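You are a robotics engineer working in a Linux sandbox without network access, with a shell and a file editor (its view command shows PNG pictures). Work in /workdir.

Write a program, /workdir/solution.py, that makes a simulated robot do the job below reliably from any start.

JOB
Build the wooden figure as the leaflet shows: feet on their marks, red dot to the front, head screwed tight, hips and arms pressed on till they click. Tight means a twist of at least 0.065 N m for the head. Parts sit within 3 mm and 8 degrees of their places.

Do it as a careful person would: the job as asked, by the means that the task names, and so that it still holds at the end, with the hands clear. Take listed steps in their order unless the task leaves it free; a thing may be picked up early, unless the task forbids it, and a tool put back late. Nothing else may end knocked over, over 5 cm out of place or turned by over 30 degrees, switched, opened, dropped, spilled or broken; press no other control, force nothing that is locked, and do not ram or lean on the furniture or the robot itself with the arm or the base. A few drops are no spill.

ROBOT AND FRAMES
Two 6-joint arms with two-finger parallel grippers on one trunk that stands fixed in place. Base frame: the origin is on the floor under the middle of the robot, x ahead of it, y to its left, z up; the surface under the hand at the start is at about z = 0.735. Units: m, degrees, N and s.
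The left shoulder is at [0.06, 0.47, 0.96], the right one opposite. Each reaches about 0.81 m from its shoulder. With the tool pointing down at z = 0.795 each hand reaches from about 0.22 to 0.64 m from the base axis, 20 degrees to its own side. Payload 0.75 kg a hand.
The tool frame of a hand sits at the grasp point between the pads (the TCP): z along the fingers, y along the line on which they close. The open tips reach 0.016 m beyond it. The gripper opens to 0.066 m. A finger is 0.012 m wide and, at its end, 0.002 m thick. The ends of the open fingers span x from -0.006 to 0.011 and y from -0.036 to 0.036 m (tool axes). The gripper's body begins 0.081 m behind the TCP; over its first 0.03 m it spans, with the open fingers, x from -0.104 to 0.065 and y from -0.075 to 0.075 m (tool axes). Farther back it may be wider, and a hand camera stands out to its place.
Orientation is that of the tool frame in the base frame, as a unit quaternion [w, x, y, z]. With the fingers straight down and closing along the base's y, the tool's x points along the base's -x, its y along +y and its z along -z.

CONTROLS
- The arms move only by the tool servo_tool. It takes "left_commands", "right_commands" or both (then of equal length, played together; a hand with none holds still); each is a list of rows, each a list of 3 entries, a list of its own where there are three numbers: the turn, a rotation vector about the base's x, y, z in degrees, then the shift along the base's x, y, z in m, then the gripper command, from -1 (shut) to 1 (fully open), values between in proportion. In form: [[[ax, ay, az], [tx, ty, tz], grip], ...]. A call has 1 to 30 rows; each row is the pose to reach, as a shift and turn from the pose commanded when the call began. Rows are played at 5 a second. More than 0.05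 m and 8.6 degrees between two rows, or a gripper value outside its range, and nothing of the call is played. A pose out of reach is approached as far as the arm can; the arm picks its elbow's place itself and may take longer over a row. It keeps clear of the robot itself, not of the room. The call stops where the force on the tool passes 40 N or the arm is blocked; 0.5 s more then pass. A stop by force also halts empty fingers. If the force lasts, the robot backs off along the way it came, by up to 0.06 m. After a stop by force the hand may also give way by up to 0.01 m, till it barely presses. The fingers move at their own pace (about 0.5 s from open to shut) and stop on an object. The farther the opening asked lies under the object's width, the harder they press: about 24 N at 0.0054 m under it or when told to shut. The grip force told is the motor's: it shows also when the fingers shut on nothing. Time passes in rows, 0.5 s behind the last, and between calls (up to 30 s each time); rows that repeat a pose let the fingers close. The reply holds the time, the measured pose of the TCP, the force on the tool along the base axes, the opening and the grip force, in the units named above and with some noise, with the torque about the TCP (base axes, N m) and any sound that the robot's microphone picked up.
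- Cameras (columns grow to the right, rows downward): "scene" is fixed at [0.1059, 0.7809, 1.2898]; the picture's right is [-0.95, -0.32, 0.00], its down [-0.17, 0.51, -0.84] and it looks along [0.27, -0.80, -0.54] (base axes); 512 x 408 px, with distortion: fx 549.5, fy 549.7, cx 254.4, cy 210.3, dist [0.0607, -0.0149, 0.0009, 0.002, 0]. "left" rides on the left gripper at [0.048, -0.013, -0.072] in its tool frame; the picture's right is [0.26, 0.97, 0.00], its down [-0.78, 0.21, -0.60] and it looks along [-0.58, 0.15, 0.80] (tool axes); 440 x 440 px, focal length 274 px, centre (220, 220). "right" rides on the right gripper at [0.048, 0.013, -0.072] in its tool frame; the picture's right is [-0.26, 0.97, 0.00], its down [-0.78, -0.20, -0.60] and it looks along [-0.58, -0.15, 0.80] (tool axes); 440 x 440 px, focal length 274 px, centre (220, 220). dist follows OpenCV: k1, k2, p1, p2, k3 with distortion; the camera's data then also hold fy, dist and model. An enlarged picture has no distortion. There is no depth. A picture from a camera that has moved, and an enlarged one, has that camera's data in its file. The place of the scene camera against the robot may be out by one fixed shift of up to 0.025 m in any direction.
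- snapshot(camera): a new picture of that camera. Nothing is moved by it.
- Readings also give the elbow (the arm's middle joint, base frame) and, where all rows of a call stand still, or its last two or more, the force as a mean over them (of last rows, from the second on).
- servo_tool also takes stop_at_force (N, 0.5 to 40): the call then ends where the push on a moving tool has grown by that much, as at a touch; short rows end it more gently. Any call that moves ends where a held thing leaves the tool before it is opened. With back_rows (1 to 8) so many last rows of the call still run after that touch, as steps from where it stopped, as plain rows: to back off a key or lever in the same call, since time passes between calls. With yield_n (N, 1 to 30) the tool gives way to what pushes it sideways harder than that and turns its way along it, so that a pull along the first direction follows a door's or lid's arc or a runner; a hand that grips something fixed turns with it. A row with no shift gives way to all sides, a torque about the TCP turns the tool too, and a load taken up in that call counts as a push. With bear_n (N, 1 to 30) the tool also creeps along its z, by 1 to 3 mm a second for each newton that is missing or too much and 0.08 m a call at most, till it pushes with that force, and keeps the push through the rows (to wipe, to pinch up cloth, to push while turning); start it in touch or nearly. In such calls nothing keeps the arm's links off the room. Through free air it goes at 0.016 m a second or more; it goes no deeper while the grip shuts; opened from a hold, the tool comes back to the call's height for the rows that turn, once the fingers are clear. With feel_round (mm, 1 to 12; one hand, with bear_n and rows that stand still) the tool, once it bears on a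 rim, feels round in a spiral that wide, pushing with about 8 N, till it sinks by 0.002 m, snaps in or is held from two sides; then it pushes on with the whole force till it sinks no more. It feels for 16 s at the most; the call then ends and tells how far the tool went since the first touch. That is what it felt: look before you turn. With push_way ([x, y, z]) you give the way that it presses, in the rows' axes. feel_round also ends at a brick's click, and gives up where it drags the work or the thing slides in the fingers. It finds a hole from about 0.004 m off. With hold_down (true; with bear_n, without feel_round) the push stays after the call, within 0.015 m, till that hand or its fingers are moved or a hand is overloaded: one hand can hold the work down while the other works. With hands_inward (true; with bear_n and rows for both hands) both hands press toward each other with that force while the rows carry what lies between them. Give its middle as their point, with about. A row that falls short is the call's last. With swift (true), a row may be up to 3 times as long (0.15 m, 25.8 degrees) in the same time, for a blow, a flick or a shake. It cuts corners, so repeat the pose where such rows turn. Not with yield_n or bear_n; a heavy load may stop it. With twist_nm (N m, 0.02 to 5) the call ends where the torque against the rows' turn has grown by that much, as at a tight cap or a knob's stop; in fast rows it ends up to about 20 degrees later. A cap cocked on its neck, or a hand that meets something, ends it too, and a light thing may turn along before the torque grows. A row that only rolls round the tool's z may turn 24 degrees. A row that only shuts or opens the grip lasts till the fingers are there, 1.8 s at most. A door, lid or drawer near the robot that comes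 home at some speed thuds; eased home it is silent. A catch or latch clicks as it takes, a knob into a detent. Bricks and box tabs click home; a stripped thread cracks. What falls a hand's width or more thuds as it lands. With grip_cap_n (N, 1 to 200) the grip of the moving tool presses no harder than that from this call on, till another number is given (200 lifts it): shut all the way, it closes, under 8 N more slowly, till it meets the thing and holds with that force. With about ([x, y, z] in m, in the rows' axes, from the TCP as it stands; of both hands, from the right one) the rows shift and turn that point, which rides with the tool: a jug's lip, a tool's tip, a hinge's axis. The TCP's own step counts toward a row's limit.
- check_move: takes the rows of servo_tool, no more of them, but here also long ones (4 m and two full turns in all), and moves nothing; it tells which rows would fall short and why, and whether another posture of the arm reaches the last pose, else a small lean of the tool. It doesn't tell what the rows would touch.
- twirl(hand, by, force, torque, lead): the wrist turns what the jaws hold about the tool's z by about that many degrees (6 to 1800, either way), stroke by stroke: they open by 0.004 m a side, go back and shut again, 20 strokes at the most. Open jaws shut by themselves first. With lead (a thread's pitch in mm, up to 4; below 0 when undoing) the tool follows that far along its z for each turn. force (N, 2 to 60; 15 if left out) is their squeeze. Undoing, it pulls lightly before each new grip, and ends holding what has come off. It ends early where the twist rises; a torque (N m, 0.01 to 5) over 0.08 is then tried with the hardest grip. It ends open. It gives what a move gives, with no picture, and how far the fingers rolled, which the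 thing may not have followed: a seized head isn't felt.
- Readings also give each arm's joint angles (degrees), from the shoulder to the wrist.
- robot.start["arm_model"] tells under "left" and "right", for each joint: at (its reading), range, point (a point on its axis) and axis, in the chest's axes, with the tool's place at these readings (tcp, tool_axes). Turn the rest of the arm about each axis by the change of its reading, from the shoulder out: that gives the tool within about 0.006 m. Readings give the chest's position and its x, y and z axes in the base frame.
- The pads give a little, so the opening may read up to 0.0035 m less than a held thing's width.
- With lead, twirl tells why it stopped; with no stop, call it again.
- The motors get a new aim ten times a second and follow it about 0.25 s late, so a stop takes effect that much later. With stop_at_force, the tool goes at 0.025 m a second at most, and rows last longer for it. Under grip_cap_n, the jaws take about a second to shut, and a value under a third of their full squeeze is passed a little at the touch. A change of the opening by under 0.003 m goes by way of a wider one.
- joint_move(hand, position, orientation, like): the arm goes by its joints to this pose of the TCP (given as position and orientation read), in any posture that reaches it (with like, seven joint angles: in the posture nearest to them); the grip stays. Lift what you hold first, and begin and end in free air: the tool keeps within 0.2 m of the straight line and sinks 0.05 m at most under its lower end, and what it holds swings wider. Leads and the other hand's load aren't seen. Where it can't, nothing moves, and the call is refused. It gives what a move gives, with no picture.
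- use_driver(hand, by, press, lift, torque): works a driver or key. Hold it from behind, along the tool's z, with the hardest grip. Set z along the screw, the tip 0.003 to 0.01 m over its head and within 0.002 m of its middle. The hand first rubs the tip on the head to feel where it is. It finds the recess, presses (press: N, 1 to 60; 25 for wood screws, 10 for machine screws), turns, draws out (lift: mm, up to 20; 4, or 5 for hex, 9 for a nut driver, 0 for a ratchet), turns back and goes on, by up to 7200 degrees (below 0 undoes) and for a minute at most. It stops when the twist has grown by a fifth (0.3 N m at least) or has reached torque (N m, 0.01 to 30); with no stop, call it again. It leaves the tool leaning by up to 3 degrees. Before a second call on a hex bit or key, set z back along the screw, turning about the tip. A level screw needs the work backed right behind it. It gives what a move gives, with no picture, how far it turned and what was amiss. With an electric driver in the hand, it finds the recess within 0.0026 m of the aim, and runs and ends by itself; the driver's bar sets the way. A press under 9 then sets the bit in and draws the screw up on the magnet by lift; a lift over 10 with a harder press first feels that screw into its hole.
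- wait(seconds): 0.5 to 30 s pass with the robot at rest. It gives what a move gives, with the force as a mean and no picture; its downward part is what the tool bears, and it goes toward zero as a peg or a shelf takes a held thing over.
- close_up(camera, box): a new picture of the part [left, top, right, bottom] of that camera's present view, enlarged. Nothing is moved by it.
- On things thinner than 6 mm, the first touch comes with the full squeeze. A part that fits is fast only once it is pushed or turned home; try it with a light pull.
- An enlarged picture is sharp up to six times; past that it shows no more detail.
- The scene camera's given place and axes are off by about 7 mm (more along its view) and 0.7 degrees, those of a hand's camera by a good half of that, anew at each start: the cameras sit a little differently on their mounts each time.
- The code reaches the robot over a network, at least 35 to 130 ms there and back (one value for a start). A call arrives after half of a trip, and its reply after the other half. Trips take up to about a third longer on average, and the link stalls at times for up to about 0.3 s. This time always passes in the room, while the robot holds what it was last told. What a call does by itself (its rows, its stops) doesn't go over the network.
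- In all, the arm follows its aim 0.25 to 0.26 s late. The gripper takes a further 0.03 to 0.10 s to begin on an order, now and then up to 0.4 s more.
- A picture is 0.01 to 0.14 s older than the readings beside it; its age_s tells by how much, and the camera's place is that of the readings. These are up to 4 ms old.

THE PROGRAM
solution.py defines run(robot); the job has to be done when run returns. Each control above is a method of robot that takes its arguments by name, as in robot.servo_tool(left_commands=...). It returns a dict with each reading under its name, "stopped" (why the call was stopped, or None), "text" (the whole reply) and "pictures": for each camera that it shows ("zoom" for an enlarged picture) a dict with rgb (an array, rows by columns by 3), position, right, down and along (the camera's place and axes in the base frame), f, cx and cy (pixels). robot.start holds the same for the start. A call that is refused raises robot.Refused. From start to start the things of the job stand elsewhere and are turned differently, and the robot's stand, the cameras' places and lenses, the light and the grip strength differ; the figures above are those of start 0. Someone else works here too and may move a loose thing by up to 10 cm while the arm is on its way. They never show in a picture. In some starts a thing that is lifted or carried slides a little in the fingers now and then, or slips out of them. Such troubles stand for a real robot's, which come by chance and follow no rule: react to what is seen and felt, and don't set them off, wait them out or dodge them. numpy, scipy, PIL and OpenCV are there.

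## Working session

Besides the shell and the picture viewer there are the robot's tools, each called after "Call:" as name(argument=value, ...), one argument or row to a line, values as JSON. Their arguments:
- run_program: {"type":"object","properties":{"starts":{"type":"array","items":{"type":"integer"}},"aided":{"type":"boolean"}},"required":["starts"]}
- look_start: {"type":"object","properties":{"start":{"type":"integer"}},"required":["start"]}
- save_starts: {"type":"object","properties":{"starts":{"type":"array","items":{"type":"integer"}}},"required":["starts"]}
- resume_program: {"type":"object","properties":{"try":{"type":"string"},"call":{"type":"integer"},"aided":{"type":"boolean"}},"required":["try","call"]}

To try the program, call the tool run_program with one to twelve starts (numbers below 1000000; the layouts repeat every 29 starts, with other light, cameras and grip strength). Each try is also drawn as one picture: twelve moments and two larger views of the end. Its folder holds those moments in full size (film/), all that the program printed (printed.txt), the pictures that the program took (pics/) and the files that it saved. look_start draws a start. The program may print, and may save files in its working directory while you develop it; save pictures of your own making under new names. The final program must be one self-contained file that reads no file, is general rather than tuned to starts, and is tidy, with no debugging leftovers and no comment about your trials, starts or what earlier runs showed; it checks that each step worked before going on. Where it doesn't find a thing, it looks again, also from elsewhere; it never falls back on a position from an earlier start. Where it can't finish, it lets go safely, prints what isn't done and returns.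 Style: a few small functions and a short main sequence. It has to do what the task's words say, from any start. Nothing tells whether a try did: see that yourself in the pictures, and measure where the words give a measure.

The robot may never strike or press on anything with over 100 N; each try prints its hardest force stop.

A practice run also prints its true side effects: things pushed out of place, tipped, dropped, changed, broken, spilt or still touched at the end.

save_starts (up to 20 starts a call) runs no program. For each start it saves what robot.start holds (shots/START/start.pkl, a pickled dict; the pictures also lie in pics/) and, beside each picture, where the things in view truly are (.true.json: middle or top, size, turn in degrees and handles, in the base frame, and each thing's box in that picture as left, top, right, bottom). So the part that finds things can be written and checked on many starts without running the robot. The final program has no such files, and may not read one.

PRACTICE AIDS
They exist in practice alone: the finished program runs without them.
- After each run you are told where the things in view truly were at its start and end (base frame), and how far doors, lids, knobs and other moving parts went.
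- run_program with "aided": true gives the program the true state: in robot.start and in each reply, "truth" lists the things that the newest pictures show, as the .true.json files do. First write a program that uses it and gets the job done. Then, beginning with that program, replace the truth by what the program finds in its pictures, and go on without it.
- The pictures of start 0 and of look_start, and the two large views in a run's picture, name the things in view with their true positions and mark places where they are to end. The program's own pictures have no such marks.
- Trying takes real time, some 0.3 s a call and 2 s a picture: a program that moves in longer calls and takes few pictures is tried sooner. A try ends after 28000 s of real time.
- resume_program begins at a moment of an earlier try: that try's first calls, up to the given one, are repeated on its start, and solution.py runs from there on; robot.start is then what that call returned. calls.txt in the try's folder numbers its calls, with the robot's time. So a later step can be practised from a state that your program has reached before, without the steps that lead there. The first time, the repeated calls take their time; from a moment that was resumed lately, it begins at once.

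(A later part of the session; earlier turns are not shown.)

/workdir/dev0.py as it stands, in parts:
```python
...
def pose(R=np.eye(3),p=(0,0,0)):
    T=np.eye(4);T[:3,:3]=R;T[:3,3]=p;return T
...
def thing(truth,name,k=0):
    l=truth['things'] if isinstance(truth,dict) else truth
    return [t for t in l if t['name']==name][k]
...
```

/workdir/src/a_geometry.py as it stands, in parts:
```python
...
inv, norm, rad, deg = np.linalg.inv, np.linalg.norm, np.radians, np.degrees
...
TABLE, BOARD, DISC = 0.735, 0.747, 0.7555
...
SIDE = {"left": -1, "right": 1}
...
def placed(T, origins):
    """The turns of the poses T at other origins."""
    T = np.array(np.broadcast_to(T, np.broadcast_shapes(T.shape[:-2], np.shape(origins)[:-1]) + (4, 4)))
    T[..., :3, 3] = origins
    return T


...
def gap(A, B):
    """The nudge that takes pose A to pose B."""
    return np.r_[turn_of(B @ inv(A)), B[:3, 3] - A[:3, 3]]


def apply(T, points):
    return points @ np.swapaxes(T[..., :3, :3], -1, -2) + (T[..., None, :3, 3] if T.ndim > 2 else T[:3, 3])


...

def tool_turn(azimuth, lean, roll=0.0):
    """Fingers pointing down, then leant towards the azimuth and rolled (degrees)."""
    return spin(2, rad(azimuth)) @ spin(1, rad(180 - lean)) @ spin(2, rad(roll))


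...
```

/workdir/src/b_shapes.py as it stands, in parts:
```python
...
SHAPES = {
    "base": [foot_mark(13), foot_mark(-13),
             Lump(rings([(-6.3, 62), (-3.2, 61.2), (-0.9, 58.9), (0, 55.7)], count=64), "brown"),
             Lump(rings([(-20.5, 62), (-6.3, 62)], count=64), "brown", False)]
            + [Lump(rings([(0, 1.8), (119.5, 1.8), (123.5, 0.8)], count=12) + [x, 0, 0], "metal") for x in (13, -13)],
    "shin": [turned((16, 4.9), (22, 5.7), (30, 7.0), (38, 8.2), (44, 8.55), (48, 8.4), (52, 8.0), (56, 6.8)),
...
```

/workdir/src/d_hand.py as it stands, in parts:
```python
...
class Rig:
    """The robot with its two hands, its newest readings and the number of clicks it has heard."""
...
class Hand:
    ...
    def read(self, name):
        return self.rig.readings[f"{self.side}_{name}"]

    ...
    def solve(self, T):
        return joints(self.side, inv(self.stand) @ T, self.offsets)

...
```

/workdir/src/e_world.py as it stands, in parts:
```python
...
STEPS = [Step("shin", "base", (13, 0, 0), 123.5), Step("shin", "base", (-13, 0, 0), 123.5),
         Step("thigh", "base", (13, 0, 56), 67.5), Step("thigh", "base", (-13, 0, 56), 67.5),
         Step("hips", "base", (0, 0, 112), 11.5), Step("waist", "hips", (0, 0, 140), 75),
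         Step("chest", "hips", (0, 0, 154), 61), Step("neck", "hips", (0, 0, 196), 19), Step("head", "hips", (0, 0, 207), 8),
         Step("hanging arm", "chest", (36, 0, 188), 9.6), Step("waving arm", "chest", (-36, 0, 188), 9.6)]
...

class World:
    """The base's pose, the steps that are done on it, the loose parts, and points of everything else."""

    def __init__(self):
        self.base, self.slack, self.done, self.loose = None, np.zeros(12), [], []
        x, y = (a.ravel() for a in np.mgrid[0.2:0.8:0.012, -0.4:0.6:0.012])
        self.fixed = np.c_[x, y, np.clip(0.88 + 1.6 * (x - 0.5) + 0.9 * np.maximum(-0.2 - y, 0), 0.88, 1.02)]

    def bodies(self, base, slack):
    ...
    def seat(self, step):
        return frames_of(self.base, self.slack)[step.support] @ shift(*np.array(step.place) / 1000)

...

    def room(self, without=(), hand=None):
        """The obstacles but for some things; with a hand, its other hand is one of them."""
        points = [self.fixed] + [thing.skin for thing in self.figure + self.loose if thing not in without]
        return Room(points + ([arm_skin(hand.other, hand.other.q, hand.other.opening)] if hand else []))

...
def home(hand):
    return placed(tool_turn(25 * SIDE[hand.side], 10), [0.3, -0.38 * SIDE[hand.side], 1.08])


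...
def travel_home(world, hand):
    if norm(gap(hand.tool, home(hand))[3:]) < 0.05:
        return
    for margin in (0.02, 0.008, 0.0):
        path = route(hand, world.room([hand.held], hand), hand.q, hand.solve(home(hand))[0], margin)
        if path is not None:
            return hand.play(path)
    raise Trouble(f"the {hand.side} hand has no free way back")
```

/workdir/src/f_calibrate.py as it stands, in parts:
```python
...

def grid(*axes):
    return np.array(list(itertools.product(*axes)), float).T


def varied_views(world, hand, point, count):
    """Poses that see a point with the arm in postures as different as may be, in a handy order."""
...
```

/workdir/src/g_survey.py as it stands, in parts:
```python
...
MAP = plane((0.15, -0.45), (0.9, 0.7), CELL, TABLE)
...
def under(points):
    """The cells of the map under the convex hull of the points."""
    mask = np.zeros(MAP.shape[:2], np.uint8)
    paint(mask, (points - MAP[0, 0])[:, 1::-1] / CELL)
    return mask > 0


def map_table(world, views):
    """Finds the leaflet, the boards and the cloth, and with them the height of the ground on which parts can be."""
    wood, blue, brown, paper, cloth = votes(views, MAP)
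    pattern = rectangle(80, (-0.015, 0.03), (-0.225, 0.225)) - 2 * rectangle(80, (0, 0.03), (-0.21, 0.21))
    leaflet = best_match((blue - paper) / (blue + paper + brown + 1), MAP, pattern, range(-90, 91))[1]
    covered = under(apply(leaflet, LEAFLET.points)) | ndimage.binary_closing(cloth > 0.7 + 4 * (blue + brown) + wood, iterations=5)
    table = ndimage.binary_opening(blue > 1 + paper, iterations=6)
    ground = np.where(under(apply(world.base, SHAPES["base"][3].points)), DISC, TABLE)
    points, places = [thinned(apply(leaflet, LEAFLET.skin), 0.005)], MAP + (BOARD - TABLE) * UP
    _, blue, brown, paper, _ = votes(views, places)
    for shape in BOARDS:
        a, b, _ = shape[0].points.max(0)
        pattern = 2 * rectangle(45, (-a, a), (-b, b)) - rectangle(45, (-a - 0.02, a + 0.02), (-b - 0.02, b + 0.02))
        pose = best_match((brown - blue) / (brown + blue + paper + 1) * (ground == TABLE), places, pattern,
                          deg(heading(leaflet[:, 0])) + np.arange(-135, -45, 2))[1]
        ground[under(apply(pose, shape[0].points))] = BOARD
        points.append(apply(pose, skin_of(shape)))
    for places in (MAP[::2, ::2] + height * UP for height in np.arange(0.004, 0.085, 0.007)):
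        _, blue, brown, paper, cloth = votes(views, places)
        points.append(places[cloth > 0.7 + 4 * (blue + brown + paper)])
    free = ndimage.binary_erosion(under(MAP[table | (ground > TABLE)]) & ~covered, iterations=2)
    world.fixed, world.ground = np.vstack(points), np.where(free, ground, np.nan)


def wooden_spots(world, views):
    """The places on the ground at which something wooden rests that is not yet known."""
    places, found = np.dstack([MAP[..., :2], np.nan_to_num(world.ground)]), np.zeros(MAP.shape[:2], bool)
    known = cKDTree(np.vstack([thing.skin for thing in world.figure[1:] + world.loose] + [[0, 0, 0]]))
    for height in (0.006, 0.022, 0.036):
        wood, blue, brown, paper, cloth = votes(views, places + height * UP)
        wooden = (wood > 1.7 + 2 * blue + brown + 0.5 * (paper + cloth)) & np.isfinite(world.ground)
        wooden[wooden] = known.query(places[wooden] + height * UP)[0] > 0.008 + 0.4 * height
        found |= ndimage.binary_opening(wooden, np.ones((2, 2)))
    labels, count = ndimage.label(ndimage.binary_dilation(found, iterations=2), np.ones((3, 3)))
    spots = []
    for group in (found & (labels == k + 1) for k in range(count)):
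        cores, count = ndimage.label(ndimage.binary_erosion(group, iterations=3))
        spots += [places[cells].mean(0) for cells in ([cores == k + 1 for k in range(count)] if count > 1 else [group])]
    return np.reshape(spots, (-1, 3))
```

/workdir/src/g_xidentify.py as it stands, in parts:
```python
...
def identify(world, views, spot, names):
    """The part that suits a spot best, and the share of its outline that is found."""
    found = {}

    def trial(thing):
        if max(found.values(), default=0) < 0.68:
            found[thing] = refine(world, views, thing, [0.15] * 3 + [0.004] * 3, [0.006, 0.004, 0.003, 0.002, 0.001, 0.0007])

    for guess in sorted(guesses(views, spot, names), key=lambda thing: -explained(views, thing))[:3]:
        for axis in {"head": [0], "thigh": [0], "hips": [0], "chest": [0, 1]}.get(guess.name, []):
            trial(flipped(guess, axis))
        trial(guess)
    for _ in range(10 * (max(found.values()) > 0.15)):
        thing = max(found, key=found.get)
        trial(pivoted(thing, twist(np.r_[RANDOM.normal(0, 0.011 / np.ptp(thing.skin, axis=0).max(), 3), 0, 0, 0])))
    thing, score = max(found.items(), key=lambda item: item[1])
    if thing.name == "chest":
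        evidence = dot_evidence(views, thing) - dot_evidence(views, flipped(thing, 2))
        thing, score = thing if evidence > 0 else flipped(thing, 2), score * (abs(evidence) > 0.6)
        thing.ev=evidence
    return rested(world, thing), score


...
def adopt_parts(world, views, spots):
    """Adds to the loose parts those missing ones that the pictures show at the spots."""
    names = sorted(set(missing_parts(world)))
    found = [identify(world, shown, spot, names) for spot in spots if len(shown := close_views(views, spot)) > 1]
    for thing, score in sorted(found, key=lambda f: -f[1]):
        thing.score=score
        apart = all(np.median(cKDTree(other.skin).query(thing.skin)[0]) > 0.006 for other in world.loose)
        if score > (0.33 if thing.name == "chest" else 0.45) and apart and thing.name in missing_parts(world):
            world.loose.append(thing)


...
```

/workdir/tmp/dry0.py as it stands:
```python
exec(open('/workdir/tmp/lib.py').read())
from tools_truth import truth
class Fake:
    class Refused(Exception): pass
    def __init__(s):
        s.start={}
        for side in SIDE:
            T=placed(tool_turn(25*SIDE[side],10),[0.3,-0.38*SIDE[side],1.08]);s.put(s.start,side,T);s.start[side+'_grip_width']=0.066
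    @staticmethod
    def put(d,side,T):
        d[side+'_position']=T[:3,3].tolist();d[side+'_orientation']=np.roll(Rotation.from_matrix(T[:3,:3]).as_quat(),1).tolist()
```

```bash
cd /workdir; python3 - <<'EOF'
import re
def sub(path,a,b,n=1):
    s=open(path).read();assert s.count(a)>=1,(path,a);open(path,'w').write(s.replace(a,b) if n==0 else s.replace(a,b,n))
# world
sub('src/e_world.py','''        self.base, self.slack, self.done, self.loose = None, np.zeros(12), [], []
        x, y = (a.ravel() for a in np.mgrid[0.2:0.8:0.012, -0.4:0.6:0.012])
        self.fixed = np.c_[x, y, np.clip(0.88 + 1.6 * (x - 0.5) + 0.9 * np.maximum(-0.2 - y, 0), 0.88, 1.02)]
''','''        self.base, self.slack, self.done, self.loose = None, np.zeros(12), [], []
        self.fixed, self.ground, self.clicks = ceiling(), None, 0
''')
sub('src/e_world.py','''class World:''','''def ceiling():
    """Points above all that may be on the table, with the leaflet at its back."""
    x, y = grid(np.arange(0.2, 0.8, 0.012), np.arange(-0.4, 0.6, 0.012))
    return np.c_[x, y, np.clip(0.88 + 1.6 * (x - 0.5) + 0.9 * np.maximum(-0.2 - y, 0), 0.88, 1.02)]


class World:''')
sub('src/f_calibrate.py','''def grid(*axes):
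    return np.array(list(itertools.product(*axes)), float).T


''','')
sub('src/a_geometry.py','''def tool_turn(''','''def grid(*axes):
    return np.array(list(itertools.product(*axes)), float).T


def tool_turn(''')
sub('src/e_world.py','''    return placed(tool_turn(25 * SIDE[hand.side], 10), [0.3, -0.38 * SIDE[hand.side], 1.08])''','''    """A pose high up at the side, from which the camera overlooks the middle of the table."""
    return placed(tool_turn(62 * SIDE[hand.side], 8), [0.28, -0.36 * SIDE[hand.side], 1.08])''')
sub('src/e_world.py','''    if norm(gap(hand.tool, home(hand))[3:]) < 0.05:
        return
''','''    if norm(gap(hand.tool, home(hand)) * [0.2, 0.2, 0.2, 1, 1, 1]) < 0.04:
        return
''')
sub('src/e_world.py','''    def room(self, without=(), hand=None):''','''    def holds(self, thing):
        """Whether a part is already on the rod, spine or peg where the next step wants it."""
        step = STEPS[len(self.done)]
        offset = apply(inv(self.seat(step)), thing.pose[:3, 3])
        return thing.name == step.name and norm(offset[:2]) < 0.004 and -0.006 < offset[2] < step.slide / 1000 - 0.002

    def room(self, without=(), hand=None):''')
# survey ground
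sub('src/g_survey.py','''    ground = np.where(under(apply(world.base, SHAPES["base"][3].points)), DISC, TABLE)
''','''    disc, ground = under(apply(world.base, SHAPES["base"][3].points)), np.full(table.shape, TABLE)
''')
sub('src/g_survey.py','''* (ground == TABLE), places''','''* (ground == TABLE) * ~disc, places''')
sub('src/g_survey.py','''under(MAP[table | (ground > TABLE)])''','''under(MAP[table | disc | (ground > TABLE)])''')
sub('src/g_survey.py','''    places, found = np.dstack([MAP[..., :2], np.nan_to_num(world.ground)]), np.zeros(MAP.shape[:2], bool)
''','''    ground = np.where(under(apply(world.base, SHAPES["base"][3].points)), DISC, np.nan_to_num(world.ground))
    places, found = np.dstack([MAP[..., :2], ground]), np.zeros(ground.shape, bool)
''')
sub('src/g_xidentify.py','''        thing.ev=evidence
''','')
sub('src/g_xidentify.py','''        thing.score=score
''','')
EOF
python3 - <<'EOF'
import sys;sys.path.insert(0,'/workdir')
exec(open('/workdir/tmp/dry0.py').read())
rig=Rig(Fake())
for h in rig.hands:
    T=home(h);print(h.side,deg(h.solve(T)[0]),deg(h.solve(T)[1]))
    for p in ([0.27,0,.75],[0.27,0,.99],[0.5,0.05,.75],[0.5,0.05,.99],[0.33,0.14,.75],[0.33,0.14,.99],[.36,-.05,.75]):
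        X=apply(inv(T@h.mount),np.array(p));print('  ',p,X[:2]/X[2]*274+220,X[2])
EOF
```

```text
left [-22.44 -25.48 111.4   -5.09  87.9   39.47] 38.09697252565712
   [0.27, 0, 0.75] [ 91.48 190.26] 0.5105250701387436
   [0.27, 0, 0.99] [ 19.5  310.68] 0.33892954101929906
   [0.5, 0.05, 0.75] [202.95 236.24] 0.5886216098206345
   [0.5, 0.05, 0.99] [190.33 353.03] 0.41702608070118996
   [0.33, 0.14, 0.75] [160.57 162.96] 0.4635013684866027
   [0.33, 0.14, 0.99] [117.61 286.73] 0.2919058393671582
   [0.36, -0.05, 0.75] [121.77 227.27] 0.5780142908740775
right [ 22.44 -25.48 111.4    5.09  87.9  -39.47] 38.09697252565712
   [0.27, 0, 0.75] [348.52 190.26] 0.5105250701387436
   [0.27, 0, 0.99] [420.5  310.68] 0.33892954101929906
   [0.5, 0.05, 0.75] [264.57 256.64] 0.6417080610566135
   [0.5, 0.05, 0.99] [285.81 367.68] 0.4701125319371689
   [0.33, 0.14, 0.75] [349.91 240.61] 0.6121434319473438
   [0.33, 0.14, 0.99] [405.83 352.87] 0.44054790282789924
   [0.36, -0.05, 0.75] [292.8  201.43] 0.5249278396380986
```

```bash
cd /workdir; sed -i 's/tool_turn(62 \* SIDE\[hand.side\], 8)/tool_turn(78 * SIDE[hand.side], -3)/' src/e_world.py
python3 - <<'EOF'
import sys;sys.path.insert(0,'/workdir')
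exec(open('/workdir/tmp/dry0.py').read())
rig=Rig(Fake())
for h in rig.hands:
    T=home(h);print(h.side,deg(h.solve(T)[0]),deg(h.solve(T)[1]))
    print([tuple(np.rint(X[:2]/X[2]*274+220).astype(int).tolist()) for p in ([0.27,0,.75],[0.27,0,.99],[0.5,0.05,.75],[0.5,0.05,.99],[0.33,0.14,.75],[0.33,0.14,.99],[.36,-.05,.75]) for X in [apply(inv(T@h.mount),np.array(p))]])
    print('tips',[X[:2]/X[2]*274+220 for y in (.033,-.033) for X in [apply(inv(h.mount),np.array([0,y,.016]))]])
EOF
tail -30 runs/018_start20/log.txt | cut -c1-260; cat runs/018_start20/printed.txt | tail -30; ls runs/018_start20
```

```text
left [-28.42 -20.04 106.75   2.29  95.23  49.75] 30.771484501651408
[(130, 260), (80, 392), (245, 280), (261, 411), (187, 218), (166, 345), (165, 290)]
tips [array([302.65, 204.52]), array([128.91, 164.14])]
right [ 28.42 -20.04 106.75  -2.29  95.23 -49.75] 30.771484501651408
[(310, 260), (360, 392), (217, 309), (213, 437), (302, 311), (338, 440), (257, 258)]
tips [array([311.09, 164.14]), array([137.35, 204.52])]
[572 814s cpu3] engage miss [ 0.14  0.3   0.03  0.91 -0.49  4.43]
[573 814s cpu3] lower 0.002 miss [ 0.14  0.06  0.09  0.74 -0.3   1.63] F [-0.2, 5.2, 2.6]
[576 814s cpu3]   fit fig [-0.03  0.02 -0.01  0.83  0.55 -0.83] part [ 0.07 -0.03 -0.7   0.24  0.17 -0.65] obs [ 0.03 -0.07 -0.    0.42 -0.55  0.56] hips [ 0.09  0.06 -0.13  0.06  0.08  0.  ] chest [-0.04  0.07  1.25 -0.01  0.11 -0.22] [([47, 63], [17, 35]), (
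[576 814s cpu3] measure [0.75 0.63] miss [ 0.11  0.1  -0.54  0.48  0.32  1.67]
[577 816s cpu3]     servo_tool {} None heard: snap
[578 817s cpu3] pressed [-0.21  0.27  0.02  0.56 -0.41  0.26]
[581 817s cpu3]   fit fig [-0.05  0.03 -0.03  0.1   0.09  0.03] part [ 0.14 -0.34 -0.3  -0.23 -0.05 -0.08] obs [ 0.04 -0.06 -0.02  0.45 -0.64  0.6 ] hips [ 0.09  0.08 -0.11  0.06  0.03  0.05] chest [-0.04  0.    1.26 -0.04  0.08 -0.27] [([48, 63], [23, 35]), (
[581 817s cpu3] measure [0.78 0.68] miss [-0.6   0.15 -0.28  0.44  0.01  0.14]
[583 820s cpu3] CHECKPOINT step10 583
[583 820s cpu3] plans_for waving arm right score 3.73 lean 10->89
[583 820s cpu3] plans_for waving arm right score 3.73 lean 10->89
[590 833s cpu4] refind waving arm 0.64 [ 0.03 -0.02 -1.05  2.56 -1.32  0.19]
[593 836s cpu4] refind waving arm 0.75 [ 0.03 -0.   -0.21  0.06 -0.21  0.24]
[598 842s cpu4] pick waving arm width 10.6/13.8 hold err [ 0.05 -0.21 -0.07 -0.17  0.   -0.85]
[604 853s cpu4]   fit fig [ 0.02  0.03 -0.6  -0.44  0.81 -0.34] part [-0.62  0.05  2.56 -0.13 -0.35 -0.07] obs [-0.02 -0.03  0.07  0.99  0.64 -0.22] hips [ 0.07 -0.01  0.22  0.07 -0.08 -0.04] chest [ 0.02  0.    0.32 -0.01  0.04 -0.11] [([45, 79], [3, 3]), ([5
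[604 853s cpu4] measure [0.56 0.67] miss [-0.55  0.49  3.96  0.86  0.99 25.59]
[607 853s cpu4]   fit fig [ 0.01  0.04  0.2  -0.81 -0.32 -0.5 ] part [-0.14 -0.51  0.38 -0.75 -0.5  -0.05] obs [-0.   -0.02 -0.    0.11  0.17 -0.4 ] hips [ 0.08 -0.02  0.13 -0.02  0.02 -0.01] chest [ 0.01 -0.04  0.08 -0.01  0.1  -0.35] [([44, 69], [1, 2]), ([1
[607 853s cpu4] measure [0.5  0.64] miss [-1.08  0.73  4.47  0.81  0.6  26.28]
[612 856s cpu5]   fit fig [ 0.    0.04 -0.05 -0.03 -0.18 -0.11] part [ 0.39 -0.82  0.16 -0.31  0.02  0.11] obs [-0.   -0.01  0.01  0.14 -0.07 -0.43] hips [ 0.09 -0.01  0.14  0.01 -0.03 -0.01] chest [ 0.01 -0.01  0.23 -0.04  0.13 -0.33] [([49, 72], [1, 3]), ([2
[612 856s cpu5] measure [0.56 0.62] miss [-0.83 -0.54 -0.06 -0.31 -0.77 16.15]
[619 860s cpu5]   fit fig [ 0.02  0.02  0.2   0.25 -0.01  0.58] part [ 0.05 -0.04  0.16  0.39  0.11 -0.11] obs [-0.03  0.02  0.02  0.19  0.02 -0.1 ] hips [ 0.05 -0.02  0.31 -0.03 -0.01  0.05] chest [ 0.03  0.03 -0.17 -0.08  0.15 -0.15] [([47, 72], [4, 4]), ([1
[619 860s cpu5] measure [0.5  0.68] miss [-0.65 -0.54  0.24  0.39 -1.13  6.24]
[619 860s cpu5] engage miss [-0.65 -0.54  0.24  0.39 -1.13  6.24]
[620 862s cpu5] lower 0.002 miss [-0.25  0.04 -0.13 -0.19 -0.19  2.55] F [-0.1, -4.2, 2.5]
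[623 862s cpu5]   fit fig [ 0.01  0.01 -0.06  0.01  0.41  0.38] part [ 0.24 -0.39  0.06  0.33  0.18  0.11] obs [-0.02  0.03  0.06  0.5   0.23 -0.01] hips [ 0.02 -0.02  0.11 -0.   -0.03  0.03] chest [ 0.01  0.04  0.17 -0.08  0.13 -0.11] [([47, 72], [0, 1]), ([6
[623 862s cpu5] measure [0.46 0.68] miss [-0.61 -0.18 -0.14 -0.46 -0.41  2.25]
[624 864s cpu5]     servo_tool {} None heard: snap
[625 864s cpu5] pressed [-0.51  0.29 -0.02 -0.4  -0.79 -1.07]
[628 864s cpu6]   fit fig [ 0.01 -0.01  0.02  0.3   0.26  0.22] part [ 0.12 -0.25 -0.22  0.6   0.12  0.18] obs [-0.02  0.03  0.06  0.61  0.62  0.31] hips [ 0.   -0.03  0.16 -0.01 -0.01  0.02] chest [ 0.02  0.06 -0.07 -0.09  0.15 -0.11] [([46, 71], [0, 2]), ([6
[628 864s cpu6] measure [0.47 0.66] miss [-0.74  0.18 -0.06 -0.52 -1.27 -1.1 ]
calls.txt
ck_0537.pkl
ck_0583.pkl
dbg
film
film.png
log.txt
pics
printed.txt
solution.py
```

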